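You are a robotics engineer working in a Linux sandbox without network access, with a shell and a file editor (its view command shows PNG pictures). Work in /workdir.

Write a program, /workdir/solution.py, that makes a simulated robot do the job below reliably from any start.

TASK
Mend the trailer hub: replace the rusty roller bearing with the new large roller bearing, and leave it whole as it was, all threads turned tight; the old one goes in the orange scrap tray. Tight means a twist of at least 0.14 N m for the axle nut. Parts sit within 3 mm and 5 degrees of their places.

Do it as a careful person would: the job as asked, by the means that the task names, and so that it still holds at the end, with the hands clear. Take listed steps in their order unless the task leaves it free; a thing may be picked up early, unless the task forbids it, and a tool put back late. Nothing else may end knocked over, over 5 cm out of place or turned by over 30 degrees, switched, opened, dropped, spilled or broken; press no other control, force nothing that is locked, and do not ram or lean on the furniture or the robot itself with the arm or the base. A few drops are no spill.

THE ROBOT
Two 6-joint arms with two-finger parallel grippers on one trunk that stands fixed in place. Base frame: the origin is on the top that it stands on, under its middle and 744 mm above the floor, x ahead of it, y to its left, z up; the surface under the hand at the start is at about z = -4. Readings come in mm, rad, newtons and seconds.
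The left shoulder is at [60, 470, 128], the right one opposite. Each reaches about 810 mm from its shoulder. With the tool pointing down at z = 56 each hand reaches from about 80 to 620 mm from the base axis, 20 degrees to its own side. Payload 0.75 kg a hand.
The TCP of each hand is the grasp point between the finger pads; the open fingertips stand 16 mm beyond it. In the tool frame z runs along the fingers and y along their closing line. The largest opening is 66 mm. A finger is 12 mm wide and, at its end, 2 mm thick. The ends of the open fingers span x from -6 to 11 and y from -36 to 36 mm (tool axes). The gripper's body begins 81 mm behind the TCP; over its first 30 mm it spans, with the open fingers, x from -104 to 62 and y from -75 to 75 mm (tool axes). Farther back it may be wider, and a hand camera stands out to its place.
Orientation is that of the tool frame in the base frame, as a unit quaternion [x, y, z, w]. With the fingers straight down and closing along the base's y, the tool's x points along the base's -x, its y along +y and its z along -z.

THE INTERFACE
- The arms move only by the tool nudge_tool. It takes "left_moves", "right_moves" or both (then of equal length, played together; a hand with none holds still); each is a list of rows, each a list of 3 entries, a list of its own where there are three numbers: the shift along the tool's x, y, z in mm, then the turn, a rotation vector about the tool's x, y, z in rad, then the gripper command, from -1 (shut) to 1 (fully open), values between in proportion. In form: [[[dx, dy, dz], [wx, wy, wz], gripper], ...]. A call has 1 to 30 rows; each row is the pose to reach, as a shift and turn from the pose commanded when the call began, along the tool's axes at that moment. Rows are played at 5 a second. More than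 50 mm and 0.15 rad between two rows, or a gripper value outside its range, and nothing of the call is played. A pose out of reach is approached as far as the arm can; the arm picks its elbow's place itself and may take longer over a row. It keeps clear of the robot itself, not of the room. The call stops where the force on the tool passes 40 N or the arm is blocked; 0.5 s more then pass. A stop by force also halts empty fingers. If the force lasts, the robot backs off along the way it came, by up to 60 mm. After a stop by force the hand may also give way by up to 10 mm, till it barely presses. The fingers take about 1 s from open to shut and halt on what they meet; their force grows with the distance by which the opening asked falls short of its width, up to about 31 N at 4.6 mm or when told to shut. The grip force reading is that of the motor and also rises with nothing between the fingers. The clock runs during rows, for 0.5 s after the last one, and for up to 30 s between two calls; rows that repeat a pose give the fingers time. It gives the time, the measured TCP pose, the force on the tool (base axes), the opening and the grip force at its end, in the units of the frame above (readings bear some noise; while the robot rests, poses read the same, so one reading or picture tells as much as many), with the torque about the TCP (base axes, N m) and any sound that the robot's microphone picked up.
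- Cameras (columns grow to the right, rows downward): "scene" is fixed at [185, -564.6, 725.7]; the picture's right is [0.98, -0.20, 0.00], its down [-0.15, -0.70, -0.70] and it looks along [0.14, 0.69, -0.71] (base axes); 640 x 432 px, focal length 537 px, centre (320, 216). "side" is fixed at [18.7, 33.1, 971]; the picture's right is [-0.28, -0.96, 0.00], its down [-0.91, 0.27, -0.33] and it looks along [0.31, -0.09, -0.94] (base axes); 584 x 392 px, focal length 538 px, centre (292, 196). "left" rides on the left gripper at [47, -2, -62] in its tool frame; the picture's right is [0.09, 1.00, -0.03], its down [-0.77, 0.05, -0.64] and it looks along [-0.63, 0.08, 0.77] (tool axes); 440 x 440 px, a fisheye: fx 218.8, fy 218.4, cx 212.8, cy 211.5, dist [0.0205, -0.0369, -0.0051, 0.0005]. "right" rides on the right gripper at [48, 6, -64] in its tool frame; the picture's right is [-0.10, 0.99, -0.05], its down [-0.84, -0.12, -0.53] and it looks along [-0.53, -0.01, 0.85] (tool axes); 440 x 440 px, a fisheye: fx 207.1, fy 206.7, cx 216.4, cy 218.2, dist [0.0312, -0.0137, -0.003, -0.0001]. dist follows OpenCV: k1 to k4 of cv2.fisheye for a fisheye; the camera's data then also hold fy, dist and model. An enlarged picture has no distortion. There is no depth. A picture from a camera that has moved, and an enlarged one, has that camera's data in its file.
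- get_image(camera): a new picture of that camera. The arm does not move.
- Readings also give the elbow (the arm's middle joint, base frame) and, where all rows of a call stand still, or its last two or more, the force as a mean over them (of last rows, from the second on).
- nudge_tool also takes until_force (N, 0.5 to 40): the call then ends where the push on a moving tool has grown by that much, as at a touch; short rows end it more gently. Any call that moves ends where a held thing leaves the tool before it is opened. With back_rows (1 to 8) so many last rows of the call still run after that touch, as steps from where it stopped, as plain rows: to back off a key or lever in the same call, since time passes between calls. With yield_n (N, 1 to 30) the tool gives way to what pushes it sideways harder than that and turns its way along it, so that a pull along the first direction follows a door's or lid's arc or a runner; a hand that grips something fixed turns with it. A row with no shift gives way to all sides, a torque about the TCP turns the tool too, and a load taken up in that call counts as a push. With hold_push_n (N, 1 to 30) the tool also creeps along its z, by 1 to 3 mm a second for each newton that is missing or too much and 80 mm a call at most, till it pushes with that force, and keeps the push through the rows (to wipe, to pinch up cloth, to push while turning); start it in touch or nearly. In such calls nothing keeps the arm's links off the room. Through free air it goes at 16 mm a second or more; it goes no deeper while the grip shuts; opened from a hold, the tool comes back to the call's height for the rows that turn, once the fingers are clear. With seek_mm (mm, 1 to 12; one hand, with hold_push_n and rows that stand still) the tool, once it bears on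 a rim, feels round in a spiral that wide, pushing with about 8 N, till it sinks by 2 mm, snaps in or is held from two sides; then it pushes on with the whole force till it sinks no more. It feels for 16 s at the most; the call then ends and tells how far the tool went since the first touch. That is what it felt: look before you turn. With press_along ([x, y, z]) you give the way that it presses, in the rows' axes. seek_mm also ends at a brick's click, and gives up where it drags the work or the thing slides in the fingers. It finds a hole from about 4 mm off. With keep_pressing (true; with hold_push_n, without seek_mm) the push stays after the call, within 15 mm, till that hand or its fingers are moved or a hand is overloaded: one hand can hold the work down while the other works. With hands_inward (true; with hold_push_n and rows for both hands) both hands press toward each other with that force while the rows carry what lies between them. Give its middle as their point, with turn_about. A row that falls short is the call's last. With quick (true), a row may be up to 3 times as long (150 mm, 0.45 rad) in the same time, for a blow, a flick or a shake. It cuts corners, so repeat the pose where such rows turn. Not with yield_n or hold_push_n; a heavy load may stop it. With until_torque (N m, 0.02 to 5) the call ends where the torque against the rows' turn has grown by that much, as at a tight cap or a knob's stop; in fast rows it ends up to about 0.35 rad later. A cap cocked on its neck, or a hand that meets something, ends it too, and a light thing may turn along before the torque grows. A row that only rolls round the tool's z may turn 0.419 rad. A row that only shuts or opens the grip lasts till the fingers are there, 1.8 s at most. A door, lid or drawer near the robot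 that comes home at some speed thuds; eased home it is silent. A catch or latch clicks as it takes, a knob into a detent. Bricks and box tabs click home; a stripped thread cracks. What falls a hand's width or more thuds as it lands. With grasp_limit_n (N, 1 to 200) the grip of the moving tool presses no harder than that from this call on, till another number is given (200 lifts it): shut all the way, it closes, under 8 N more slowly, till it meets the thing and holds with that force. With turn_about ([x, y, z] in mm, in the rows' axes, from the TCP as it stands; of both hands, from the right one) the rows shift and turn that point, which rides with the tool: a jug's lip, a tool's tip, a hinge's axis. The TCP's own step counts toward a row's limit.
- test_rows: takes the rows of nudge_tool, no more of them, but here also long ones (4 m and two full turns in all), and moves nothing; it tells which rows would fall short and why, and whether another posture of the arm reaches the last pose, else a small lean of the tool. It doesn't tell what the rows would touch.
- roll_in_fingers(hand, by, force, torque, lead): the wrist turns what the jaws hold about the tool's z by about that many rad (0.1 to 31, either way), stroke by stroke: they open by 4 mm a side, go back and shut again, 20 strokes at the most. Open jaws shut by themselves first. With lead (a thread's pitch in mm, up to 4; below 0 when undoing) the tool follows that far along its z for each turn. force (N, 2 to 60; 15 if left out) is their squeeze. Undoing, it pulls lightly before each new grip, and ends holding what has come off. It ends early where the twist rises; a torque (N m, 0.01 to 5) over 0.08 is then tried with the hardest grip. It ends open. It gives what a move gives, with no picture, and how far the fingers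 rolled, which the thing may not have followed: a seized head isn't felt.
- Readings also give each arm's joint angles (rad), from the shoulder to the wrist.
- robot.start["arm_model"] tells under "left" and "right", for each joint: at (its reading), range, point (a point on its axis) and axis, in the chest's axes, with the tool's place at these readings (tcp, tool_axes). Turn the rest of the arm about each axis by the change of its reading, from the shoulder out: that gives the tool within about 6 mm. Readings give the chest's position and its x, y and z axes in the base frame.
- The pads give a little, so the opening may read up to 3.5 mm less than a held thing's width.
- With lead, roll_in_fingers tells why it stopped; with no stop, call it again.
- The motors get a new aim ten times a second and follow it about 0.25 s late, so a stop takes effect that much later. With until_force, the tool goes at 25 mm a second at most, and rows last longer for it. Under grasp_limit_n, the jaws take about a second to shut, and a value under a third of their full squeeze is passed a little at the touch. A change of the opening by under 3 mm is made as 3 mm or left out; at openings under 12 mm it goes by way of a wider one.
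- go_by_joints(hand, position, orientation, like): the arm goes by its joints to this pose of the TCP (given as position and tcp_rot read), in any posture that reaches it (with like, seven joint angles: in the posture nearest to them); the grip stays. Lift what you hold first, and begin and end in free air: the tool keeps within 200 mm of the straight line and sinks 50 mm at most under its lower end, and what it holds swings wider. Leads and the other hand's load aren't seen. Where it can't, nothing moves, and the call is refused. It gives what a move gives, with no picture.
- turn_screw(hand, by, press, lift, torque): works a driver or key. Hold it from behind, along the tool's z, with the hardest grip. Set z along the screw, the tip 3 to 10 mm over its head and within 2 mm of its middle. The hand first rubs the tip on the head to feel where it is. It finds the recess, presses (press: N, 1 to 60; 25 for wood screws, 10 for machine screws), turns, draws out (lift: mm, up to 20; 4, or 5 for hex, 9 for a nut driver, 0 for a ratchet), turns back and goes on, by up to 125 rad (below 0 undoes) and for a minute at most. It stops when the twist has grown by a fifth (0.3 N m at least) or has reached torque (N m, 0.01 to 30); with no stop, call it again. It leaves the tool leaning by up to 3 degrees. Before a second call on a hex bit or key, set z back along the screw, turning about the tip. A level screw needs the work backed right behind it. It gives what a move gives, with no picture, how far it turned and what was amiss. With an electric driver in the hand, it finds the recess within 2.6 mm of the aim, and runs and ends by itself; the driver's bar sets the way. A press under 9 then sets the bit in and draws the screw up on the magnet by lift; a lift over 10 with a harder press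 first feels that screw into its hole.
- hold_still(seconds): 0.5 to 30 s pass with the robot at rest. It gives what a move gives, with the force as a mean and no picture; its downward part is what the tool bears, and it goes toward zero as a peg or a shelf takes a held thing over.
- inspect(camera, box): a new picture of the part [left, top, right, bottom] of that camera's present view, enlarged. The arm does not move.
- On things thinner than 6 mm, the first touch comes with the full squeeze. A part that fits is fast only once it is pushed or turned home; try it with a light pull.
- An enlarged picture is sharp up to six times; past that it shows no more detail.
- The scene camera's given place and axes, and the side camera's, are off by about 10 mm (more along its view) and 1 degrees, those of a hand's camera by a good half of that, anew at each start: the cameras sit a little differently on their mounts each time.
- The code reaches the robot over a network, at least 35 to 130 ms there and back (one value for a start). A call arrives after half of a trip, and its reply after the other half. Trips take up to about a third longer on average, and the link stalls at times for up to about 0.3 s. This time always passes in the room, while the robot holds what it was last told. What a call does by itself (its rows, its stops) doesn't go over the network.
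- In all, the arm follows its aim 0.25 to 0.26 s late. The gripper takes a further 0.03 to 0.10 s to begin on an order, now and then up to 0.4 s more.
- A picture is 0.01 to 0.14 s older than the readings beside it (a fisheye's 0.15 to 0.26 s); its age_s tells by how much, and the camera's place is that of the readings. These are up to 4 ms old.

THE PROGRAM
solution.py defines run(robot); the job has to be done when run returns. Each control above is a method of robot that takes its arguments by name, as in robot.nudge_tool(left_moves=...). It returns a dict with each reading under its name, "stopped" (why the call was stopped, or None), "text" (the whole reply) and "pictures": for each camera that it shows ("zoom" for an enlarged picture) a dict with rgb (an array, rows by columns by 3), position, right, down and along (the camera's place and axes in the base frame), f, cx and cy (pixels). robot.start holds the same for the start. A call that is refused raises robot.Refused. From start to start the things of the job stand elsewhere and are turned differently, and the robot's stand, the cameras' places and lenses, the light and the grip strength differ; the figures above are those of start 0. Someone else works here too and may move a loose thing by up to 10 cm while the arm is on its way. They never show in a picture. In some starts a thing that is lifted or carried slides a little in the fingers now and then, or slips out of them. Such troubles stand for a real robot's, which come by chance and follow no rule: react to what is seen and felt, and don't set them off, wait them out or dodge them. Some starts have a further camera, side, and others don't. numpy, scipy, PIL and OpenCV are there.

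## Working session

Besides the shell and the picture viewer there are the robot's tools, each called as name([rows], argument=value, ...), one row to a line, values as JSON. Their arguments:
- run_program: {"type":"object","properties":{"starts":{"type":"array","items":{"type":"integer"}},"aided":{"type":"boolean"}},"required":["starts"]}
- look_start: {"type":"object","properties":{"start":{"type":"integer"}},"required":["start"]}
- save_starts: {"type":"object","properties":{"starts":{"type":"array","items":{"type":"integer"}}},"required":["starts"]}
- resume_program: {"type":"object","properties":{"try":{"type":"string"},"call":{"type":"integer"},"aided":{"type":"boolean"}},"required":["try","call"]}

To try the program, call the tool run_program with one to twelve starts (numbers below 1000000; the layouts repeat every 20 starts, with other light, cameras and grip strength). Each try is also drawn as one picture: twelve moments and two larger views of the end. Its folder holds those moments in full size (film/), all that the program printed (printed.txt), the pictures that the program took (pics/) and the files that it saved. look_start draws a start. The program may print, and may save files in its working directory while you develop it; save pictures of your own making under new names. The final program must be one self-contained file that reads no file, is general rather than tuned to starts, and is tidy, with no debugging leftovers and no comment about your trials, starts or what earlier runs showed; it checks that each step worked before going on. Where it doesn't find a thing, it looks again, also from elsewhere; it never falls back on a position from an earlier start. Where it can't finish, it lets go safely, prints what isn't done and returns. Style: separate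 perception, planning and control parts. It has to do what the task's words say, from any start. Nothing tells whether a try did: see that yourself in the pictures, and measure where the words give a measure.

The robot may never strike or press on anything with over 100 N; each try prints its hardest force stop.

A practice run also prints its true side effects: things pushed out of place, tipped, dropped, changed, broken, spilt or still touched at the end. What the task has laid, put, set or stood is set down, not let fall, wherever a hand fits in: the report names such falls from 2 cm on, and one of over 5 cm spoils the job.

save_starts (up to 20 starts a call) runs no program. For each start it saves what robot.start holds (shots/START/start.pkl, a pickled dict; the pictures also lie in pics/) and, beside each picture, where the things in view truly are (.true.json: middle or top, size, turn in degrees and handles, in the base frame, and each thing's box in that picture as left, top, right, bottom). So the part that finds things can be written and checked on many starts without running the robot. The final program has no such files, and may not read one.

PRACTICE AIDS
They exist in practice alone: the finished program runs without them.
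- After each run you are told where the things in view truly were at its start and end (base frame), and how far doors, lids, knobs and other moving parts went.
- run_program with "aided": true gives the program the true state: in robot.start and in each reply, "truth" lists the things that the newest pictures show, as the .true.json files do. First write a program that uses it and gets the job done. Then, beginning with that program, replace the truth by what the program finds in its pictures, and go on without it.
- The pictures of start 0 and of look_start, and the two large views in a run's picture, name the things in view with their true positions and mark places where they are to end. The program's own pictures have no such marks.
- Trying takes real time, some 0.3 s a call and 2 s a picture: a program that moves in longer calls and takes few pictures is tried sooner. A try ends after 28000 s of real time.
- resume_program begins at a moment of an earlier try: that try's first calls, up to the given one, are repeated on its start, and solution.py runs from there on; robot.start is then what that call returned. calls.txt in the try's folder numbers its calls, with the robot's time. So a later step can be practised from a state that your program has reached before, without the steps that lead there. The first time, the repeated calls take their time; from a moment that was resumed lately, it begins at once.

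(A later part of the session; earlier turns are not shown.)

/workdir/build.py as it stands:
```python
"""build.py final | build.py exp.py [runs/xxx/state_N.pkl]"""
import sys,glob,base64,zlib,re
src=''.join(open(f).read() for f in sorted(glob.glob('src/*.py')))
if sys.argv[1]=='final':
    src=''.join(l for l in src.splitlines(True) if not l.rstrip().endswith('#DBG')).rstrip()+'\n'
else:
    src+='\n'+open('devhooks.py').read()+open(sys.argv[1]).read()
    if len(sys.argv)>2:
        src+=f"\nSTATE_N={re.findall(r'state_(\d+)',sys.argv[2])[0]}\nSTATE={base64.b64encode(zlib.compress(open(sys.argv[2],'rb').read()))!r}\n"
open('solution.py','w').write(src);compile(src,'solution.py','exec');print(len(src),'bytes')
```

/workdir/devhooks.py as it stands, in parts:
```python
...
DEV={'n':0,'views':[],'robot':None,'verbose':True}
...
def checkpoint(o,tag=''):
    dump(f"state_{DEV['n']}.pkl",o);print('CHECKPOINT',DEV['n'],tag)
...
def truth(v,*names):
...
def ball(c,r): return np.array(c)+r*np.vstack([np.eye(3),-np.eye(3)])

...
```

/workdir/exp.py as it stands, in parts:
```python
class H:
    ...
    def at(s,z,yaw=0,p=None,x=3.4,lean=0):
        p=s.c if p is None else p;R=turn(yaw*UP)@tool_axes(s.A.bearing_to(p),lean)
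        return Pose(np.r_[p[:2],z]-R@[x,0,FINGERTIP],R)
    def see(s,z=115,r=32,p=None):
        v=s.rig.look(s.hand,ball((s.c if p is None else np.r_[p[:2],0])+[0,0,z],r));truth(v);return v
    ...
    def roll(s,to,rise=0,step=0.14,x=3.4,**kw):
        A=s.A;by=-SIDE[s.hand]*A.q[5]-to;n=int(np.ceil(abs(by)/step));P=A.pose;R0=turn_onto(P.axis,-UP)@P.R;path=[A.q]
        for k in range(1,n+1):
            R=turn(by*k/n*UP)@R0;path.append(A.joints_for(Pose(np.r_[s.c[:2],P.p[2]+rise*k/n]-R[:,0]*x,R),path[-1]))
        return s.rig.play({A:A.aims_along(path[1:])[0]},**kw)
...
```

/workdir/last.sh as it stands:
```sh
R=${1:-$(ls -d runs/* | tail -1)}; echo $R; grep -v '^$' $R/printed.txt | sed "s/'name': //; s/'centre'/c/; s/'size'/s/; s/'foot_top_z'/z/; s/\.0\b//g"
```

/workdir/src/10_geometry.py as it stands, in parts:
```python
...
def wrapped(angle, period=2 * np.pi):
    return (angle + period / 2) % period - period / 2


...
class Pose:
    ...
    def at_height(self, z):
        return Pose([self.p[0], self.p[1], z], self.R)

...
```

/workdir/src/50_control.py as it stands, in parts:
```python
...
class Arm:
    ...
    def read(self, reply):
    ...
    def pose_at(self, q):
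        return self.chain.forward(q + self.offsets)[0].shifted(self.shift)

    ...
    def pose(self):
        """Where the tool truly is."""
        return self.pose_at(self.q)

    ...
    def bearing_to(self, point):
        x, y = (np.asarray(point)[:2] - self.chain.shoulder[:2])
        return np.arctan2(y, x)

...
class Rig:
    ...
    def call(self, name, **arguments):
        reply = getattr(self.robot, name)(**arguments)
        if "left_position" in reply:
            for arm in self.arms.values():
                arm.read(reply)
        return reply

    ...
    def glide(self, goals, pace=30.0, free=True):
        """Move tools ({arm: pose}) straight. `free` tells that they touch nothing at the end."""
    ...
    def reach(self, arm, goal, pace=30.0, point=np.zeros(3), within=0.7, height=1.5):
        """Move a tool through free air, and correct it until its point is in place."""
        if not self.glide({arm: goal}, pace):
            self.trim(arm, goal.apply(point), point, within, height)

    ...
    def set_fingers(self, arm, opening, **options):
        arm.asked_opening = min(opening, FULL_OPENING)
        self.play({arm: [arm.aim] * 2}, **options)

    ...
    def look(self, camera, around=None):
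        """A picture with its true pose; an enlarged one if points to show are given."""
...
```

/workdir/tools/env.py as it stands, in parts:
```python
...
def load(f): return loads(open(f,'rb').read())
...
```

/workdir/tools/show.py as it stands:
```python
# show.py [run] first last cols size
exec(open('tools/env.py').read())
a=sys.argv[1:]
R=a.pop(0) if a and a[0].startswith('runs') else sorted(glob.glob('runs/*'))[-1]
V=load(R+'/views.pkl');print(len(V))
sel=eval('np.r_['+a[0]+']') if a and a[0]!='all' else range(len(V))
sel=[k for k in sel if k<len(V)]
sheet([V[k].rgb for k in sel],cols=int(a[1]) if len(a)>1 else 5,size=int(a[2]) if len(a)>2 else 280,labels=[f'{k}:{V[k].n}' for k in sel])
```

View /workdir/view/a.png

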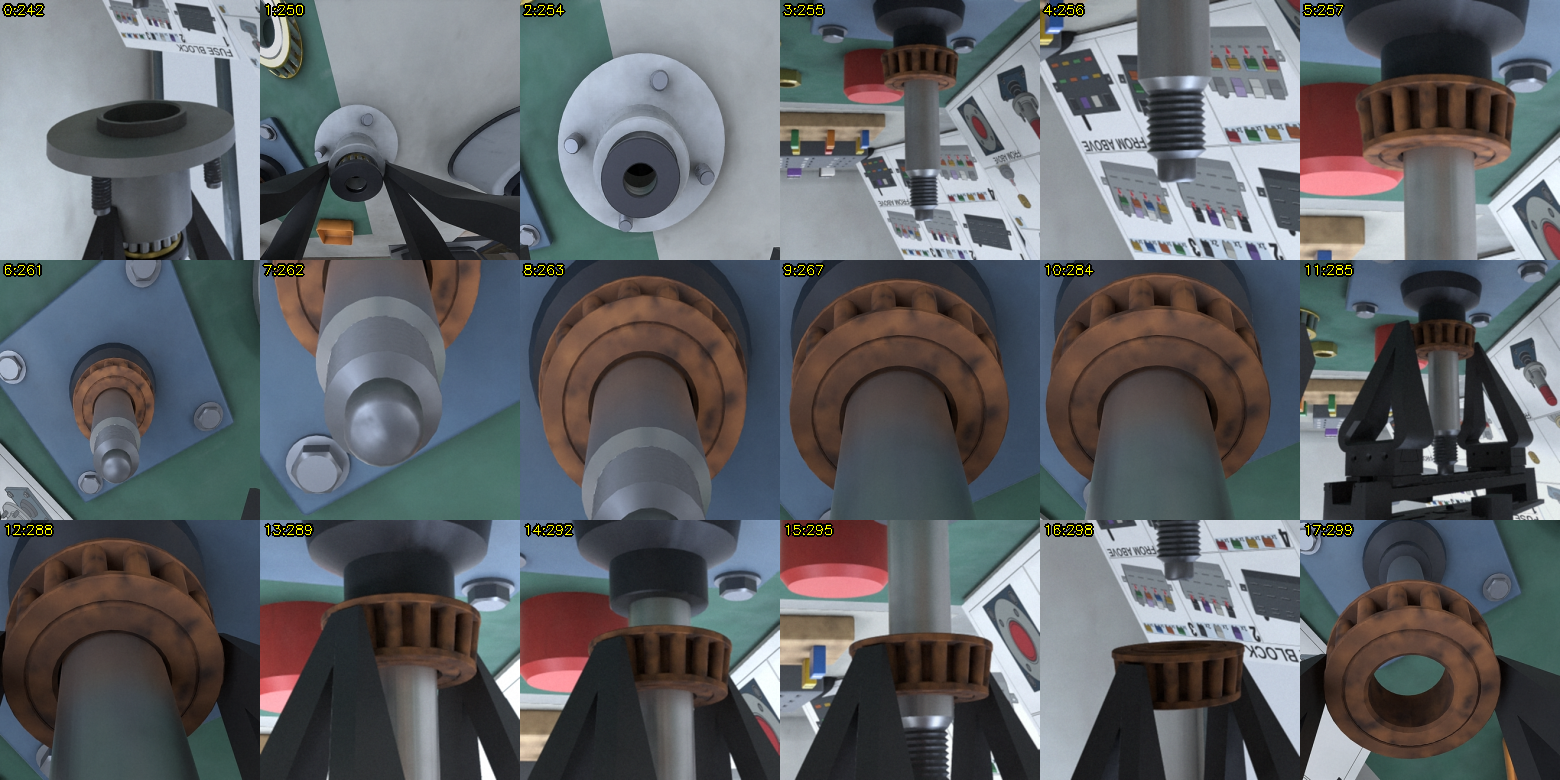

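```bash
cd /workdir && python3 - <<'E'
exec(open('tools/env.py').read())
L=load('runs/025_start3/log.pkl');rig=load('runs/025_start3/state_299.pkl');A=rig.arms['right']
for n,name,kw,r,a in L:
    if 267<n<284:
        aim,q=a['right'];print(n,np.round(A.pose_at(q).p,1),np.round((aim-q)*1000,1),np.round(q*1000,1),r['right_wrist_force'])
print(A.offsets,A.shift)
E
```

```text
268 [334.8 -72.9  57.4] [ -3.6 -26.4 -27.4  -1.6  47.5  -1.9] [ 979.8  540.8 1364.9  -73.1 1274.3   10.3] [1.8, 0.2, 2.8]
269 [333.9 -73.6  56.2] [ 0.7 -4.6 -1.8 -0.9 -2.2 -3.6] [ 980.6  541.6 1368.1  -73.5 1274.3   11.9] [1.1, 1.5, 1.6]
270 [334.1 -73.7  56.1] [-2.9 -4.7 -1.9 -1.1  6.5 -2.2] [ 980.2  541.7 1368.2  -73.3 1274.3   10.5] [-2.3, -1.3, 2.8]
271 [334.  -73.6  56.1] [-4.7 -4.7 -1.9 -0.8 -2.2 -3.5] [ 980.4  541.7 1368.2  -73.6 1274.2   11.9] [-1.6, 0.3, 3.0]
272 [334.  -73.5  55.9] [-6.2 -5.4 -1.3 -0.9 -4.  -3.5] [ 980.5  542.4 1367.6  -73.5 1274.3   11.9] [-3.6, -2.9, 2.1]
273 [334.1 -73.5  55.9] [-7.4 -5.4 -1.2 -1.1 -5.8 -2.2] [ 980.3  542.4 1367.5  -73.3 1274.3   10.6] [-5.3, -6.4, 2.9]
274 [334.1 -73.3  56. ] [-7.9 -4.6 -2.2 -4.5 -5.3 -2.1] [ 979.2  541.6 1368.5  -69.9 1272.4   10.5] [-4.5, -1.1, 11.9]
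275 [334.1 -73.3  56. ] [-9.3 -4.6 -2.2 -4.5 -6.6 -2.1] [ 979.2  541.6 1368.5  -69.9 1272.4   10.5] [-5.5, -2.0, 11.4]
276 [334.  -73.2  56.1] [-10.5  -4.5  -2.2  -6.2  -6.3  -1.7] [ 978.8  541.5 1368.5  -68.2 1272.2   10.1] [-4.6, -0.3, 12.0]
277 [334.  -73.2  56.1] [-12.1  -4.5  -2.2  -6.2  -6.3  -1.7] [ 978.8  541.5 1368.5  -68.2 1272.2   10.1] [-5.4, -0.5, 12.1]
278 [334.  -73.2  56.1] [-14.   -4.6  -2.1  -6.2  -6.3  -1.7] [ 978.9  541.5 1368.4  -68.2 1272.1   10.1] [-5.1, 0.9, 12.0]
279 [334.1 -73.1  55.9] [-15.7  -5.2  -1.5  -6.2  -6.4  -1.7] [ 978.9  542.2 1367.9  -68.2 1272.2   10.1] [-6.6, -0.7, 12.2]
280 [334.1 -73.1  55.9] [-17.6  -5.2  -1.5  -6.2  -6.4  -1.7] [ 978.9  542.2 1367.9  -68.2 1272.2   10.1] [-6.1, -0.2, 11.1]
281 [334.  -73.2  55.9] [-19.2  -5.3  -1.5  -6.7  -6.8  -2. ] [ 978.7  542.3 1367.8  -67.7 1272.7   10.3] [-5.7, 0.8, 12.8]
282 [333.9 -73.1  55.9] [-20.9  -5.3  -1.5  -7.8  -6.8  -1.8] [ 978.6  542.3 1367.8  -66.6 1272.6   10.2] [-7.8, -0.7, 13.1]
283 [333.9 -73.1  55.9] [-22.7  -5.3  -1.5  -7.8  -6.8  -1.8] [ 978.6  542.3 1367.8  -66.6 1272.6   10.2] [-8.2, 0.3, 12.1]
[-0.02  0.01 -0.01  0.07 -0.04 -0.01] [-5.39 -5.94  2.24]
```

```bash
cd /workdir && cat exph.py - > exp.py <<'E'
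def experiment(robot,rig):
    h=H(rig,'right',[333.2,-76.6,0]);A=h.A;T=-3;L=rig.arms['left']
    def side(z=110,r=60): v=rig.look('left',ball(h.c+[0,0,z],r));truth(v)
    DEV['verbose']=0
    P=[330,-290];rig.glide({A:h.at(150,0,P)},20);rig.reach(A,h.at(15,0,P),15);rig.glide({A:h.at(-1,0,P)},4,False)
    rig.set_fingers(A,66);rig.glide({A:h.at(90,0,P)});h.see(5,35,P)
    P=[227,-175];rig.reach(A,h.at(90,0,P));h.see(5,35,P);rig.reach(A,h.at(25,0,P));h.see(5,32,P);DEV['verbose']=1
    rig.reach(A,h.at(4,0,P),6);rig.set_fingers(A,0);h.see(5,32,P)
    rig.glide({A:h.at(160,0,P)},20);h.see(160,32,P);rig.reach(A,h.at(150),20);h.see(140,40);side(135,35);checkpoint(rig)
    for d in ([0,0],[3,0],[0,4],[-4,-3]):
        P=h.c[:2]+d;print('offset',d)
        rig.reach(A,h.at(148,0,P),10)
        for z in (100,46):
            rig.glide({A:h.at(z,0,P)},5,False);side(z,40)
        rig.glide({A:h.at(150)},8,False)
    rig.reach(A,h.at(148),10);rig.glide({A:h.at(44)},5,False);side(45,40);rig.set_fingers(A,60);side(45,40);h.see(45,30);rig.glide({A:h.at(160)},15);h.see(45,35);checkpoint(rig)
E
python3 build.py exp.py runs/025_start3/state_299.pkl
```

```text
44345 bytes
```

resume_program(try="025_start3", call=299, aided=true)

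```text
start 3: the program ran to its end; ended at 562 s after 101 calls; force stops 0; side effects: none; picture: runs/026_start3/film.png
truly, at the start (base frame, mm): large roller bearing middle [226.0, -174.0, 7.0], turned -15.0 degrees; trailer hub middle [332.0, -76.0, 71.0], turned -94.0 degrees; dust cap middle [332.0, -76.0, 118.0], turned -94.0 degrees; scrap top [312.0, 167.0, 3.0], turned -109.0 degrees; orange scrap tray middle [312.0, 167.0, 13.0], turned -109.0 degrees; trailer hub leaflet middle [511.0, -171.0, 124.0], turned -88.0 degrees; orange blade fuse middle [295.0, -464.0, 24.0], turned -90.0 degrees; green blade fuse middle [250.0, -464.0, 24.0], turned -90.0 degrees; blue blade fuse middle [339.0, -465.0, 24.0], turned -90.0 degrees; orange blade fuse middle [206.0, -464.0, 24.0], turned -90.0 degrees; fuse stand middle [272.0, -496.0, 9.0], turned -90.0 degrees; red blade fuse middle [294.0, -527.0, 24.0], turned -90.0 degrees; yellow blade fuse middle [250.0, -527.0, 24.0], turned -90.0 degrees; yellow blade fuse middle [339.0, -527.0, 24.0], turned -90.0 degrees; green blade fuse middle [205.0, -527.0, 24.0], turned -90.0 degrees
truly, at the end (base frame, mm): large roller bearing middle [332.0, -76.0, 47.0], turned -20.0 degrees; trailer hub middle [189.0, -58.0, 27.0], turned -76.0 degrees; small roller bearing middle [190.0, -58.0, 56.0], turned -76.0 degrees; axle washer middle [190.0, -57.0, 68.0], turned -75.0 degrees; axle nut middle [248.0, -258.0, 5.0], turned 167.0 degrees; dust cap middle [321.0, -204.0, 16.0], turned 153.0 degrees; rusty roller bearing middle [327.0, -288.0, 7.0], turned -114.0 degrees; scrap top [312.0, 167.0, 3.0], turned -109.0 degrees; orange scrap tray middle [312.0, 167.0, 13.0], turned -109.0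 degrees; trailer hub leaflet middle [511.0, -171.0, 124.0], turned -88.0 degrees; blue blade fuse middle [339.0, -465.0, 24.0], turned -90.0 degrees; orange blade fuse middle [295.0, -464.0, 24.0], turned -90.0 degrees; green blade fuse middle [250.0, -464.0, 24.0], turned -90.0 degrees; orange blade fuse middle [206.0, -464.0, 24.0], turned -90.0 degrees
```

```bash
cd /workdir && bash last.sh && python3 tools/show.py all 7 220
```

```text
runs/026_start3
   TRUTH large [226,-174] z[-1,16] y-15 t0 | hub [189,-58] z[-1,54] y-76 t0 | small [190,-58] z[47,65] y-76 t0 | washer [190,-57] z[65,70] y-75 t0 | nut [248,-258] z[-1,11] y167 t0 | cap [321,-204] z[-1,34] y153 t0 | rusty [327,-288] z[-1,16] y-114 t0
  [330] 465.4 r nudge6 p=[ 227.9 -171.7   19.9] ax=[-0.  -0.1] q6=0.01 F=[2 2 2] Tz=-0.07 w=66 g=0.1 
     trim 2 miss [ 0.2 -0.4 -0.7]
  [333] 469 r nudge2 p=[ 228.9 -173.    18.9] ax=[-0.1 -0.1] q6=0.01 F=[-1 -2  8] Tz=-0.02 w=43 g=33.4 
   TRUTH large [225,-174] z[-1,16] y-15 t0
  [336] 473.1 r nudge10 p=[ 228.3 -171.3  177.6] ax=[-0.   0.2] q6=0.01 F=[ 0 -1 -4] Tz=0.01 w=43 g=32.9 
   TRUTH large [224,-174] z[158,175] y-15 t0
  [339] 477.1 r nudge10 p=[335.6 -74.9 165.1] ax=[ 0. -0.] q6=0.01 F=[-4 -7 -5] Tz=0.02 w=43 g=33.2 
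     trim 6 miss [ 0.1 -0.1 -0.9]
   TRUTH large [331,-77] z[146,164] y-20 t0
CHECKPOINT 348 
offset [0, 0]
  [349] 484.6 r nudge1 p=[334.8 -73.8 165.3] ax=[-0.2 -0.1] q6=0.01 F=[3 6 1] Tz=-0.07 w=43 g=32.7 
  [350] 487.6 r nudge12 p=[335.6 -73.9 116.5] ax=[ 0.3 -0.2] q6=0.01 F=[4 3 2] Tz=0 w=43 g=32.4 
   TRUTH large [332,-76] z[98,115] y-20 t0
  [353] 492.2 r nudge13 p=[335.7 -74.6  61.4] ax=[-0.1 -0.1] q6=0.01 F=[2 3 2] Tz=0 w=43 g=32.5 
   TRUTH large [332,-76] z[43,59] y-20 t0
  [356] 497.8 r nudge16 p=[333.9 -73.3 165.8] ax=[-0.  -0.1] q6=0.01 F=[-1  0 -4] Tz=0.03 w=43 g=33.3 
offset [3, 0]
  [357] 498.7 r nudge1 p=[338.  -75.  164.5] ax=[-0.3 -0.2] q6=0.01 F=[-5 -7 -4] Tz=0.02 w=43 g=32.8 
     trim 2 miss [ 0.  -0.1 -0.1]
  [360] 503.4 r nudge12 p=[336.3 -73.6 115.3] ax=[-0.3 -0.5] q6=0.02 F=[0 1 3] Tz=0.01 w=43 g=32.2 
   TRUTH large [332,-76] z[96,113] y-21 t1
  [363] 508 r nudge13 p=[336.1 -74.1  61.7] ax=[-0.4 -0.4] q6=0.02 F=[-1  1  2] Tz=0.01 w=43 g=32.9 
   TRUTH large [332,-76] z[42,60] y-21 t1
  [366] 513.2 r nudge16 p=[334.2 -73.2 167.4] ax=[-0.2  0.1] q6=0.01 F=[-1 -1 -4] Tz=0.02 w=43 g=32.9 
offset [0, 4]
  [367] 514.1 r nudge1 p=[335.6 -69.9 164.2] ax=[0.  0.3] q6=0.01 F=[-4 -5 -2] Tz=-0.02 w=42.7 g=32.6 
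  [368] 517.1 r nudge12 p=[336.  -73.3 116.9] ax=[ 0.1 -0.8] q6=0.01 F=[ 1 -4  7] Tz=0.01 w=42.7 g=32.6 
   TRUTH large [332,-76] z[93,113] y-20 t4
  [371] 521.7 r nudge13 p=[336.1 -73.9  61.3] ax=[-0.4 -1. ] q6=0.01 F=[ 0 -5  6] Tz=0 w=42.7 g=32.8 
   TRUTH large [332,-76] z[38,57] y-20 t2
  [374] 527 r nudge16 p=[331.9 -71.7 166.8] ax=[ 0.  -0.2] q6=0.01 F=[-1 -1 -5] Tz=0.02 w=42.7 g=32.1 
offset [-4, -3]
  [375] 528.2 r nudge3 p=[331.2 -77.6 163.9] ax=[-0.1 -0.3] q6=0.01 F=[5 8 1] Tz=-0.02 w=42.7 g=32.9 
     trim 5 miss [-0.5 -0.  -0.2]
  [381] 535.6 r nudge12 p=[335.  -74.9 121.1] ax=[1.  0.8] q6=0.01 F=[8 9 7] Tz=0.01 w=42.7 g=32.5 
   TRUTH large [331,-77] z[95,120] y-21 t9
  [384] 540.5 r nudge14 p=[335.6 -74.9  66. ] ax=[1.  0.7] q6=0.01 F=[7 6 3] Tz=-0.02 w=42.7 g=32.8 
   TRUTH large [332,-76] z[43,62] y-20 t2
  [387] 545.5 r nudge15 p=[334.9 -73.8 168.2] ax=[0.3 0.2] q6=0.01 F=[-1  0 -5] Tz=0.02 w=42.7 g=32.8 
  [388] 546.3 r nudge1 p=[335.2 -74.6 164.4] ax=[-0.1 -0.2] q6=0.01 F=[1 2 3] Tz=0.02 w=42.7 g=32.6 
     trim 2 miss [-0.4  0.  -0.9]
  [391] 553.3 r nudge23 p=[335.5 -74.1  60.8] ax=[ 0.2 -0.2] q6=0.02 F=[3 0 2] Tz=-0.01 w=42.7 g=32.3 
   TRUTH large [332,-76] z[39,56] y-20 t1
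  [394] 555.9 r nudge2 p=[334.7 -73.6  59.5] ax=[-0.2 -0.1] q6=0.02 F=[-1 -3  1] Tz=0.02 w=59.8 g=0.1 
   TRUTH large [332,-76] z[39,55] y-20 t0
  [398] 560.1 r nudge10 p=[334.3 -72.3 178.9] ax=[0.  0.2] q6=0.01 F=[ 0 -1 -4] Tz=0.02 w=59.8 g=0.1 
CHECKPOINT 400 
..........
19
```

View /workdir/view/a.png

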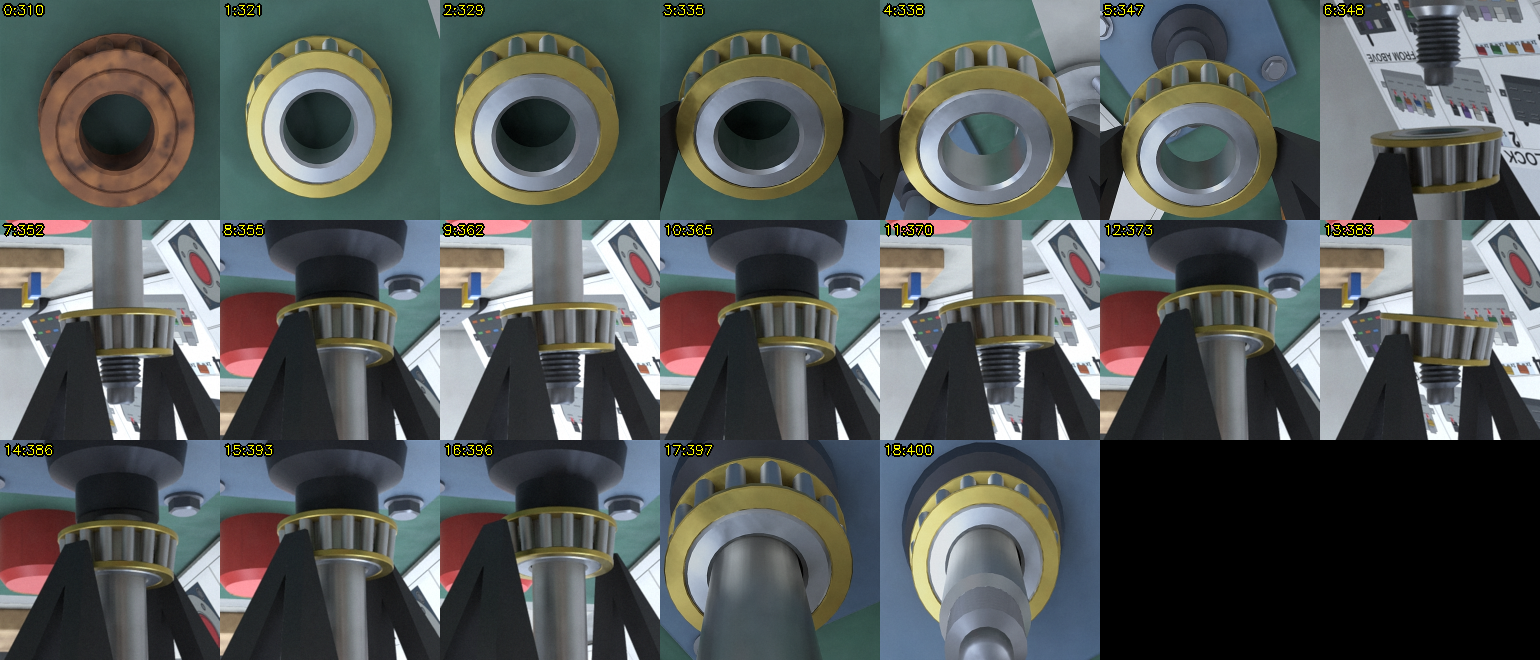

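```bash
cd /workdir && cat exph.py - > exp.py <<'E'
def experiment(robot,rig):
    h=H(rig,'right',[333.2,-76.6,0]);A=h.A;T=-3;L=rig.arms['left']
    def side(z=110,r=60): v=rig.look('left',ball(h.c+[0,0,z],r));truth(v)
    DEV['verbose']=0
    P=[190,-59];rig.set_fingers(A,66);rig.glide({A:h.at(160,0,P)});rig.reach(A,h.at(90,0,P));h.see(30,70,P);DEV['verbose']=1
    rig.reach(A,h.at(36,0,P),10);rig.set_fingers(A,0);h.see(50,50,P)
    rig.glide({A:h.at(190,0,P)},15);rig.reach(A,h.at(185),20);h.see(170,65);side(165,65);checkpoint(rig)
    for d in ([0,0],[3,0],[0,4],[-4,-3]):
        P=h.c[:2]+d;print('offset',d)
        rig.reach(A,h.at(182,0,P),10)
        for z in (125,105,95,80):
            rig.glide({A:h.at(z,0,P)},5,False);side(z+15,45)
        if d==[0,0]: checkpoint(rig)
        rig.glide({A:h.at(185)},8,False)
E
python3 build.py exp.py runs/026_start3/state_400.pkl
```

```text
44026 bytes
```

resume_program(try="026_start3", call=400, aided=true)

```text
start 3: the program ran to its end; ended at 671 s after 88 calls; force stops 0; side effects: hb hub is still touched; picture: runs/027_start3/film.png
truly, at the start (base frame, mm): large roller bearing middle [226.0, -174.0, 7.0], turned -15.0 degrees; trailer hub middle [332.0, -76.0, 71.0], turned -94.0 degrees; dust cap middle [332.0, -76.0, 118.0], turned -94.0 degrees; scrap top [312.0, 167.0, 3.0], turned -109.0 degrees; orange scrap tray middle [312.0, 167.0, 13.0], turned -109.0 degrees; trailer hub leaflet middle [511.0, -171.0, 124.0], turned -88.0 degrees; orange blade fuse middle [295.0, -464.0, 24.0], turned -90.0 degrees; green blade fuse middle [250.0, -464.0, 24.0], turned -90.0 degrees; blue blade fuse middle [339.0, -465.0, 24.0], turned -90.0 degrees; orange blade fuse middle [206.0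, -464.0, 24.0], turned -90.0 degrees; fuse stand middle [272.0, -496.0, 9.0], turned -90.0 degrees; red blade fuse middle [294.0, -527.0, 24.0], turned -90.0 degrees; yellow blade fuse middle [250.0, -527.0, 24.0], turned -90.0 degrees; yellow blade fuse middle [339.0, -527.0, 24.0], turned -90.0 degrees; green blade fuse middle [205.0, -527.0, 24.0], turned -90.0 degrees
truly, at the end (base frame, mm): large roller bearing middle [332.0, -76.0, 47.0], turned -20.0 degrees; trailer hub middle [330.0, -76.0, 174.0], turned -92.0 degrees; small roller bearing middle [330.0, -76.0, 207.0], turned -92.0 degrees; axle washer middle [329.0, -77.0, 218.0], turned -91.0 degrees; axle nut middle [248.0, -258.0, 5.0], turned 167.0 degrees; dust cap middle [321.0, -204.0, 16.0], turned 153.0 degrees; rusty roller bearing middle [327.0, -288.0, 7.0], turned -114.0 degrees; scrap top [312.0, 167.0, 3.0], turned -109.0 degrees; orange scrap tray middle [312.0, 167.0, 13.0], turned -109.0 degrees; trailer hub leaflet middle [511.0, -171.0, 124.0], turned -88.0 degrees; blue blade fuse middle [339.0, -465.0, 24.0], turned -90.0 degrees; orange blade fuse middle [295.0, -464.0, 24.0], turned -90.0 degrees; green blade fuse middle [250.0, -464.0, 24.0], turned -90.0 degrees; orange blade fuse middle [206.0, -464.0, 24.0], turned -90.0 degrees
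```

```bash
cd /workdir && bash last.sh && python3 tools/show.py all 7 200
```

```text
runs/027_start3
   TRUTH large [332,-76] z[39,55] y-21 t0 | hub [189,-58] z[-1,54] y-76 t0 | small [190,-58] z[47,65] y-76 t0 | washer [190,-57] z[65,70] y-75 t0 | nut [248,-258] z[-1,11] y167 t0 | cap [321,-204] z[-1,34] y153 t0 | rusty [327,-288] z[-1,16] y-114 t0
  [408] 571.5 r nudge8 p=[190.7 -56.7  52.2] ax=[-0.1 -0.2] q6=0.01 F=[0 2 2] Tz=0.01 w=66 g=0.1 
     trim 3 miss [ 0.5  0.1 -0.7]
  [412] 575.8 r nudge2 p=[191.8 -55.8  51.6] ax=[-0.1 -0.4] q6=0.01 F=[-1 -3  2] Tz=-0.05 w=52.3 g=32.7 
  [415] 580.4 r nudge13 p=[189.5 -54.8 198.2] ax=[-0.3 -1.1] q6=0.01 F=[  0   0 -10] Tz=-0.01 w=52.3 g=33.4 
  [416] 583 r nudge10 p=[334.3 -73.  196.9] ax=[-0.3 -0.4] q6=0.01 F=[ -5  -9 -11] Tz=0.07 w=52.3 g=32.6 
     trim 2 miss [ 0.3 -0.2 -0.6]
   TRUTH hub [330,-78] z[147,203] y-93 t0 | small [332,-78] z[196,214] y-93 t0 | washer [332,-78] z[214,219] y-92 t0
CHECKPOINT 421 
offset [0, 0]
  [422] 587.1 r nudge1 p=[336.  -74.2 193.8] ax=[-0.4 -0.5] q6=0.01 F=[ 6 10 -2] Tz=-0.04 w=52.3 g=33.3 
     trim 3 miss [0.  0.  0.9]
  [426] 593.2 r nudge14 p=[336.4 -74.2 137.3] ax=[-0.3 -0.4] q6=0.01 F=[ 1  0 -4] Tz=-0.02 w=52.3 g=33.6 
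   TRUTH hub [332,-78] z[84,140] y-93 t0 | small [333,-78] z[133,150] y-93 t0 | washer [333,-77] z[150,155] y-92 t0
  [429] 596.4 r nudge6 p=[335.  -73.7 122.8] ax=[-0.1 -0.1] q6=0.01 F=[ 1  0 -3] Tz=-0.02 w=52.3 g=32.8 
   TRUTH hub [330,-77] z[69,125] y-93 t0 | small [331,-77] z[118,136] y-93 t0 | washer [331,-76] z[136,141] y-92 t0
  [432] 599.4 r nudge5 p=[334.4 -73.2 108.1] ax=[-0.4 -0.4] q6=0.01 F=[ 2  2 -3] Tz=-0.02 w=52.3 g=33.2 
   TRUTH hub [330,-76] z[55,111] y-93 t0 | small [331,-76] z[104,122] y-93 t1 | washer [331,-76] z[121,127] y-92 t1
  [435] 602.5 r nudge5 p=[335.7 -73.5  96.5] ax=[-0.1  0.1] q6=0.01 F=[ 2  3 11] Tz=-0.04 w=52.3 g=33 
   TRUTH hub [331,-76] z[43,99] y-93 t0 | small [332,-76] z[92,110] y-93 t0 | washer [332,-76] z[110,115] y-92 t0
CHECKPOINT 437 
  [438] 607.7 r nudge16 p=[334.4 -73.1 196.1] ax=[-0.2 -0.4] q6=0.01 F=[ -5  -8 -10] Tz=0.03 w=52.3 g=33.2 
offset [3, 0]
  [439] 608.6 r nudge1 p=[337.3 -74.3 195.5] ax=[-0.4 -0.5] q6=0.01 F=[-5 -8 -9] Tz=0.01 w=52.3 g=33.4 
     trim 1 miss [ 0.4 -0.5 -1.1]
  [441] 612.9 r nudge14 p=[336.9 -73.6 136.8] ax=[-0.2 -0.4] q6=0.02 F=[ 1 -1 -4] Tz=0.02 w=52.3 g=32.8 
   TRUTH large [332,-76] z[39,55] y-22 t0 | hub [332,-77] z[84,139] y-93 t0 | small [333,-76] z[132,150] y-94 t0 | washer [333,-76] z[150,155] y-93 t0
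  [444] 616.1 r nudge6 p=[338.3 -74.5 117.6] ax=[-0.5 -0.5] q6=0.02 F=[ 0  0 -5] Tz=-0.01 w=52.3 g=33.1 
   TRUTH hub [334,-78] z[64,120] y-93 t0 | small [334,-77] z[113,131] y-94 t0 | washer [335,-76] z[130,136] y-93 t0
  [447] 619 r nudge4 p=[337.4 -73.7 110.2] ax=[-0.2 -0.2] q6=0.02 F=[ 4  8 -5] Tz=-0.04 w=52.3 g=33.1 
   TRUTH hub [333,-77] z[58,113] y-93 t0 | small [334,-76] z[106,124] y-94 t0 | washer [334,-76] z[124,129] y-93 t0
  [450] 622 r nudge5 p=[337.5 -73.4  96.6] ax=[-0.3 -0.2] q6=0.01 F=[-1  0  6] Tz=-0.04 w=52.3 g=32.6 
   TRUTH hub [333,-76] z[43,99] y-93 t0 | small [332,-76] z[92,110] y-94 t0 | washer [332,-76] z[110,115] y-93 t0
  [453] 627.2 r nudge16 p=[335.3 -72.6 198. ] ax=[-0.2 -0.2] q6=0.01 F=[ -6  -9 -10] Tz=0.04 w=52.3 g=32.7 
offset [0, 4]
  [454] 628.1 r nudge1 p=[335.1 -69.6 195.5] ax=[-0.3 -0.3] q6=0.01 F=[ -6  -9 -10] Tz=-0.02 w=52.3 g=32.1 
     trim 3 miss [ 0.3 -0.  -0.4]
  [458] 634.3 r nudge14 p=[333.9 -69.9 137.6] ax=[-0.3 -0.3] q6=0.02 F=[ 6  9 -5] Tz=-0.04 w=52.3 g=33.2 
   TRUTH hub [329,-73] z[84,141] y-92 t0 | small [328,-73] z[133,151] y-94 t0 | washer [328,-73] z[151,156] y-93 t0
  [461] 637.5 r nudge6 p=[334.6 -69.8 118.5] ax=[-0.3 -0.2] q6=0.02 F=[ 1  2 -4] Tz=-0.03 w=52.3 g=32.4 
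   TRUTH hub [330,-73] z[65,121] y-92 t0 | small [331,-74] z[114,132] y-94 t0 | washer [331,-73] z[132,137] y-93 t0
  [464] 640.3 r nudge4 p=[334.2 -70.1 111.6] ax=[-0.2 -0.1] q6=0.02 F=[ 1  1 -4] Tz=-0.01 w=52.3 g=32.7 
   TRUTH hub [330,-73] z[58,114] y-92 t0 | small [330,-74] z[107,125] y-94 t0 | washer [330,-74] z[125,130] y-93 t0
  [467] 643.6 r nudge6 p=[336.3 -71.9  96.8] ax=[-0.2 -0.5] q6=0.01 F=[0 0 5] Tz=0 w=52.3 g=32.8 
   TRUTH large [332,-76] z[39,55] y-21 t0 | hub [332,-75] z[43,100] y-92 t1 | small [332,-76] z[92,112] y-94 t3 | washer [332,-77] z[110,117] y-92 t3
  [470] 648.8 r nudge16 p=[335.9 -73.1 200.3] ax=[-0.1 -0.3] q6=0.01 F=[ -6  -9 -10] Tz=0 w=52.3 g=32.6 
offset [-4, -3]
  [471] 650 r nudge3 p=[330.9 -76.3 192.6] ax=[-0.5 -0.7] q6=0.01 F=[ 7  9 -3] Tz=0 w=52.3 g=32.9 
     trim 4 miss [0.2 0.2 1.1]
  [476] 656.9 r nudge14 p=[332.7 -76.5 141.7] ax=[0.1 0.2] q6=0.02 F=[ 2  3 -3] Tz=0.02 w=52.3 g=32.5 
   TRUTH hub [329,-79] z[87,145] y-92 t1 | small [329,-81] z[136,155] y-94 t1 | washer [329,-82] z[154,160] y-93 t1
  [479] 660.3 r nudge7 p=[333.  -76.2 121. ] ax=[0.1 0.3] q6=0.01 F=[ 5  4 -2] Tz=-0.01 w=52.3 g=32.7 
   TRUTH hub [329,-79] z[66,124] y-92 t1 | small [330,-79] z[114,138] y-95 t7 | washer [329,-81] z[132,143] y-93 t7
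  [482] 663.1 r nudge4 p=[333.1 -76.1 111.2] ax=[0.  0.2] q6=0.01 F=[ 4  3 -3] Tz=0.02 w=52.3 g=32.4 
   TRUTH hub [329,-79] z[57,114] y-92 t1 | small [330,-78] z[108,128] y-95 t2 | washer [330,-79] z[126,133] y-94 t2
  [485] 666.2 r nudge5 p=[334.1 -76.7  99. ] ax=[0.4 0.4] q6=0.01 F=[ 5  3 -1] Tz=0 w=52.3 g=32.8 
   TRUTH large [332,-76] z[39,55] y-20 t0 | hub [330,-78] z[42,105] y-92 t3 | small [331,-77] z[95,121] y-94 t10 | washer [332,-77] z[113,127] y-93 t10
  [488] 671.2 r nudge15 p=[334.5 -72.8 199.8] ax=[-0.1 -0.2] q6=0.01 F=[ -6 -10 -10] Tz=0.03 w=52.3 g=32.4 
..........
20
```

View /workdir/view/a.png

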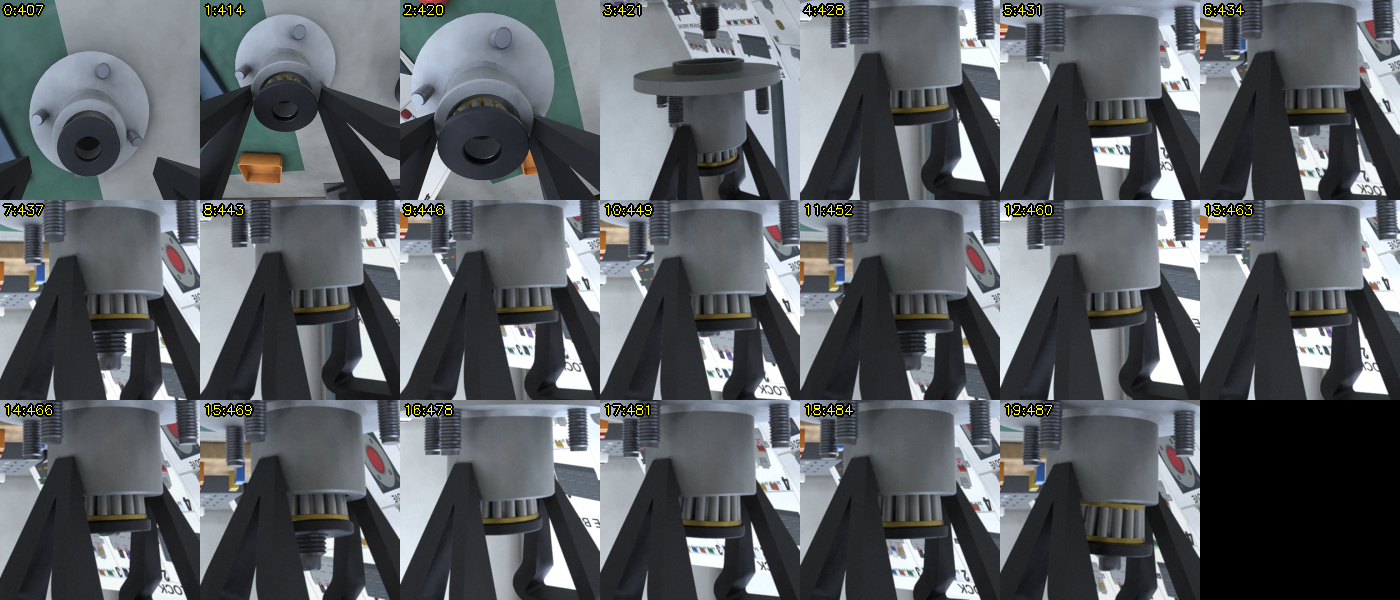

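```bash
cd /workdir && cat exph.py - > exp.py <<'E'
def experiment(robot,rig):
    h=H(rig,'right',[333.2,-76.6,0]);A=h.A;T=-3;L=rig.arms['left']
    def side(z=110,r=60): v=rig.look('left',ball(h.c+[0,0,z],r));truth(v)
    DEV['verbose']=0
    rig.set_fingers(A,66);rig.glide({A:h.at(160)},15);side(110,40)
    P=[249.5,-259];rig.set_fingers(A,40);rig.glide({A:h.at(160,0,P)});rig.reach(A,h.at(30,0,P));DEV['verbose']=1
    rig.reach(A,h.at(1,0,P),6);rig.set_fingers(A,0);h.see(5,25,P)
    rig.glide({A:h.at(160,0,P)});rig.reach(A,h.at(145),20);side(130,25);checkpoint(rig)
    rig.glide({A:h.at(125)},3,False);side(125,25)
    h.roll(-2.6);side(125,25)
    for k in range(7):
        st=h.roll(-2.6+np.radians(300),-2.1,until_torque=0.2);side(120,25)
        if st: break
        DEV['verbose']=0
        rig.set_fingers(A,38);h.roll(-2.6);rig.set_fingers(A,0);DEV['verbose']=1;checkpoint(rig)
    print(rig.call('hold_still',seconds=1)['text'])
    checkpoint(rig)
E
python3 build.py exp.py runs/027_start3/state_437.pkl
```

```text
44143 bytes
```

resume_program(try="027_start3", call=437, aided=true)

```text
start 3: the program ran to its end; ended at 799 s after 84 calls; force stops 0; side effects: hb axle is still touched; picture: runs/028_start3/film.png
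truly, at the start (base frame, mm): large roller bearing middle [226.0, -174.0, 7.0], turned -15.0 degrees; trailer hub middle [332.0, -76.0, 71.0], turned -94.0 degrees; dust cap middle [332.0, -76.0, 118.0], turned -94.0 degrees; scrap top [312.0, 167.0, 3.0], turned -109.0 degrees; orange scrap tray middle [312.0, 167.0, 13.0], turned -109.0 degrees; trailer hub leaflet middle [511.0, -171.0, 124.0], turned -88.0 degrees; orange blade fuse middle [295.0, -464.0, 24.0], turned -90.0 degrees; green blade fuse middle [250.0, -464.0, 24.0], turned -90.0 degrees; blue blade fuse middle [339.0, -465.0, 24.0], turned -90.0 degrees; orange blade fuse middle [206.0, -464.0, 24.0], turned -90.0 degrees; fuse stand middle [272.0, -496.0, 9.0], turned -90.0 degrees; red blade fuse middle [294.0, -527.0, 24.0], turned -90.0 degrees; yellow blade fuse middle [250.0, -527.0, 24.0], turned -90.0 degrees; yellow blade fuse middle [339.0, -527.0, 24.0], turned -90.0 degrees; green blade fuse middle [205.0, -527.0, 24.0], turned -90.0 degrees
truly, at the end (base frame, mm): large roller bearing middle [332.0, -76.0, 47.0], turned -21.0 degrees; trailer hub middle [331.0, -76.0, 71.0], turned -93.0 degrees; small roller bearing middle [332.0, -76.0, 101.0], turned -93.0 degrees; axle washer middle [332.0, -76.0, 112.0], turned -92.0 degrees; axle nut middle [264.0, -168.0, 5.0], turned 169.0 degrees; dust cap middle [321.0, -204.0, 16.0], turned 153.0 degrees; rusty roller bearing middle [327.0, -288.0, 7.0], turned -114.0 degrees; scrap top [312.0, 167.0, 3.0], turned -109.0 degrees; orange scrap tray middle [312.0, 167.0, 13.0], turned -109.0 degrees; trailer hub leaflet middle [511.0, -171.0, 124.0], turned -88.0 degrees; blue blade fuse middle [339.0, -465.0, 24.0], turned -90.0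 degrees; orange blade fuse middle [295.0, -464.0, 24.0], turned -90.0 degrees; green blade fuse middle [250.0, -464.0, 24.0], turned -90.0 degrees; orange blade fuse middle [206.0, -464.0, 24.0], turned -90.0 degrees; fuse stand middle [272.0, -496.0, 9.0], turned -90.0 degrees
```

```bash
cd /workdir && bash last.sh && python3 tools/show.py all 7 200
```

```text
runs/028_start3
   TRUTH large [332,-76] z[39,55] y-21 t0 | hub [331,-76] z[43,99] y-93 t0 | small [332,-76] z[92,110] y-93 t0 | washer [332,-76] z[110,115] y-92 t0 | nut [248,-258] z[-1,11] y167 t0 | cap [321,-204] z[-1,34] y153 t0 | rusty [327,-288] z[-1,16] y-114 t0
  [449] 620.1 r nudge7 p=[ 252.1 -255.8   17.4] ax=[-0. -0.] q6=0.02 F=[0 1 2] Tz=-0.07 w=40.1 g=0.1 
     trim 1 miss [ 0.1 -0.   0. ]
  [451] 622.6 r nudge2 p=[ 251.4 -257.2   17.3] ax=[-0.3 -0.3] q6=0.01 F=[0 0 1] Tz=0.04 w=0 g=26.1 
   TRUTH nut [264,-168] z[-1,11] y169 t0
  [454] 626.2 r nudge8 p=[ 252.  -255.9  179.2] ax=[0.  0.3] q6=0.01 F=[ 0 -1 -4] Tz=0 w=0 g=26.4 
  [455] 629.4 r nudge13 p=[336.  -74.1 162. ] ax=[0.1 0.3] q6=0.01 F=[-4 -8 -3] Tz=0 w=0 g=25.9 
     trim 1 miss [0.5 0.2 0.6]
CHECKPOINT 458 
  [459] 634.1 r nudge9 p=[333.8 -73.3 146. ] ax=[-0.   0.1] q6=0.01 F=[ 0  0 17] Tz=-0.03 w=0 g=25.5 
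  [462] 639.9 r nudge19 p=[329.8 -78.1 146.1] ax=[-0.   0.1] q6=-2.60 F=[4 5 2] Tz=0.01 w=0 g=26 
  [465] 648 r nudge30 p=[335.8 -78.5 145.7] ax=[0.  0.3] q6=1.51 F=[5 7 1] Tz=-0.01 w=0 g=25.7 
  [466] 650.2 r nudge8 p=[332.8 -79.5 145.8] ax=[0.1 0.2] q6=2.62 F=[6 8 2] Tz=0.01 w=0 g=25.7 
CHECKPOINT 472 
  [473] 670.3 r nudge30 p=[335.9 -77.8 145.8] ax=[0.  0.1] q6=1.52 F=[5 8 0] Tz=0 w=0 g=25.8 
  [474] 672.5 r nudge8 p=[333.  -80.1 145.7] ax=[0.3 0.5] q6=2.62 F=[7 7 2] Tz=0 w=0 g=26.3 
CHECKPOINT 480 
  [481] 692.5 r nudge30 p=[336.3 -78.6 145.7] ax=[0.  0.2] q6=1.52 F=[5 7 2] Tz=0.01 w=0 g=25.7 
  [482] 694.8 r nudge8 p=[331.9 -80.1 145.8] ax=[0.2 0.2] q6=2.62 F=[6 8 2] Tz=-0.04 w=0 g=25.7 
CHECKPOINT 488 
  [489] 714.8 r nudge30 p=[335.6 -78.6 145.6] ax=[0.  0.1] q6=1.52 F=[5 7 2] Tz=-0.02 w=0 g=25.3 
  [490] 717 r nudge8 p=[332.7 -79.5 145.9] ax=[0.2 0.4] q6=2.62 F=[3 4 1] Tz=0 w=0 g=25.4 
CHECKPOINT 496 
  [497] 737.1 r nudge30 p=[335.6 -78.2 145.7] ax=[0.  0.1] q6=1.52 F=[5 8 2] Tz=0.02 w=0 g=25.1 
  [498] 739.3 r nudge8 p=[332.4 -79.6 145.7] ax=[0.1 0.3] q6=2.62 F=[6 7 2] Tz=-0.03 w=0 g=25.6 
CHECKPOINT 504 
  [505] 759.4 r nudge30 p=[336.1 -78.9 145.9] ax=[0.1 0.2] q6=1.52 F=[3 4 0] Tz=0.02 w=0 g=25.9 
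  [506] 761.7 r nudge8 p=[332.  -79.8 145.8] ax=[0.1 0.2] q6=2.63 F=[5 8 2] Tz=0.01 w=0 g=26 
CHECKPOINT 512 
  [513] 781.9 r nudge30 p=[336.  -78.4 145.6] ax=[0.1 0.3] q6=1.52 F=[3 5 0] Tz=0.03 w=0 g=25.6 
  [514] 784.2 r nudge8 p=[333.  -80.2 145.5] ax=[0.1 0.1] q6=2.62 F=[4 7 2] Tz=0.02 w=0 g=25.3 
CHECKPOINT 520 
t: 799.2
left_position: [283.4, 96.6, 103.2]
left_tcp_rot: [0.57, 0.734, -0.227, 0.29]
left_wrist_force: [-1.8, 0.7, 1.9]
left_mean force: [-0.58, 0.51, 1.63]
left_torque: [0.03, 0.04, -0.07]
left_gripper_width: 66
left_gripper_force: 0.1
left_joint angles: [0.902, 0.019, 0, 2.187, 0.911, 0.363, -1.19]
left_elbow: [100.1, 418.8, 427]
right_position: [335.9, -83.9, 144.1]
right_tcp_rot: [0.975, 0.219, 0.011, 0.041]
right_wrist_force: [5.4, 7.4, 1]
right_mean force: [4.85, 7.85, 1.47]
right_torque: [-0.1, 0.11, -0.03]
right_gripper_width: 9.8
right_gripper_force: 33.1
right_joint angles: [0.981, 0.449, 0, 1.22, -0.075, 1.513, -2.597]
right_elbow: [161.9, -317, 371.9]
chest position: [-0.1, -0.1, 128]
chest axes: [[1, 0, 0], [0, 1, 0], [0, 0, 1]]
CHECKPOINT 521 
..........
12
```

View /workdir/view/a.png

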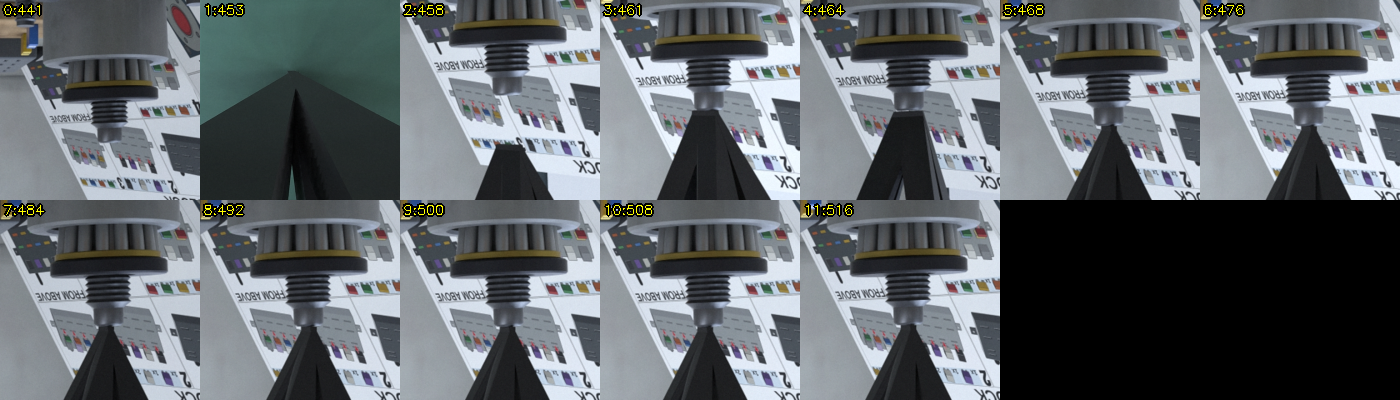

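```bash
cd /workdir && python3 - <<'E'
s=open('exp.py').read()
s=s.replace("rig.reach(A,h.at(30,0,P));DEV['verbose']=1","""rig.reach(A,h.at(30,0,P));DEV['verbose']=1
    t=truth(rig.look('right'),'axle nut');P=np.array(t['centre'][:2])+[1.5,-1];Y=wrapped(np.radians(t['yaw'])-A.bearing_to(P),np.pi/3);print(P);rig.glide({A:A.pose.at_height(80)});rig.reach(A,h.at(64,Y,P));rig.reach(A,h.at(20,Y,P))""").replace("h.at(1,0,P)","h.at(1,Y,P)")
open('exp.py','w').write(s)
E
python3 build.py exp.py runs/027_start3/state_437.pkl
```

```text
44375 bytes
```

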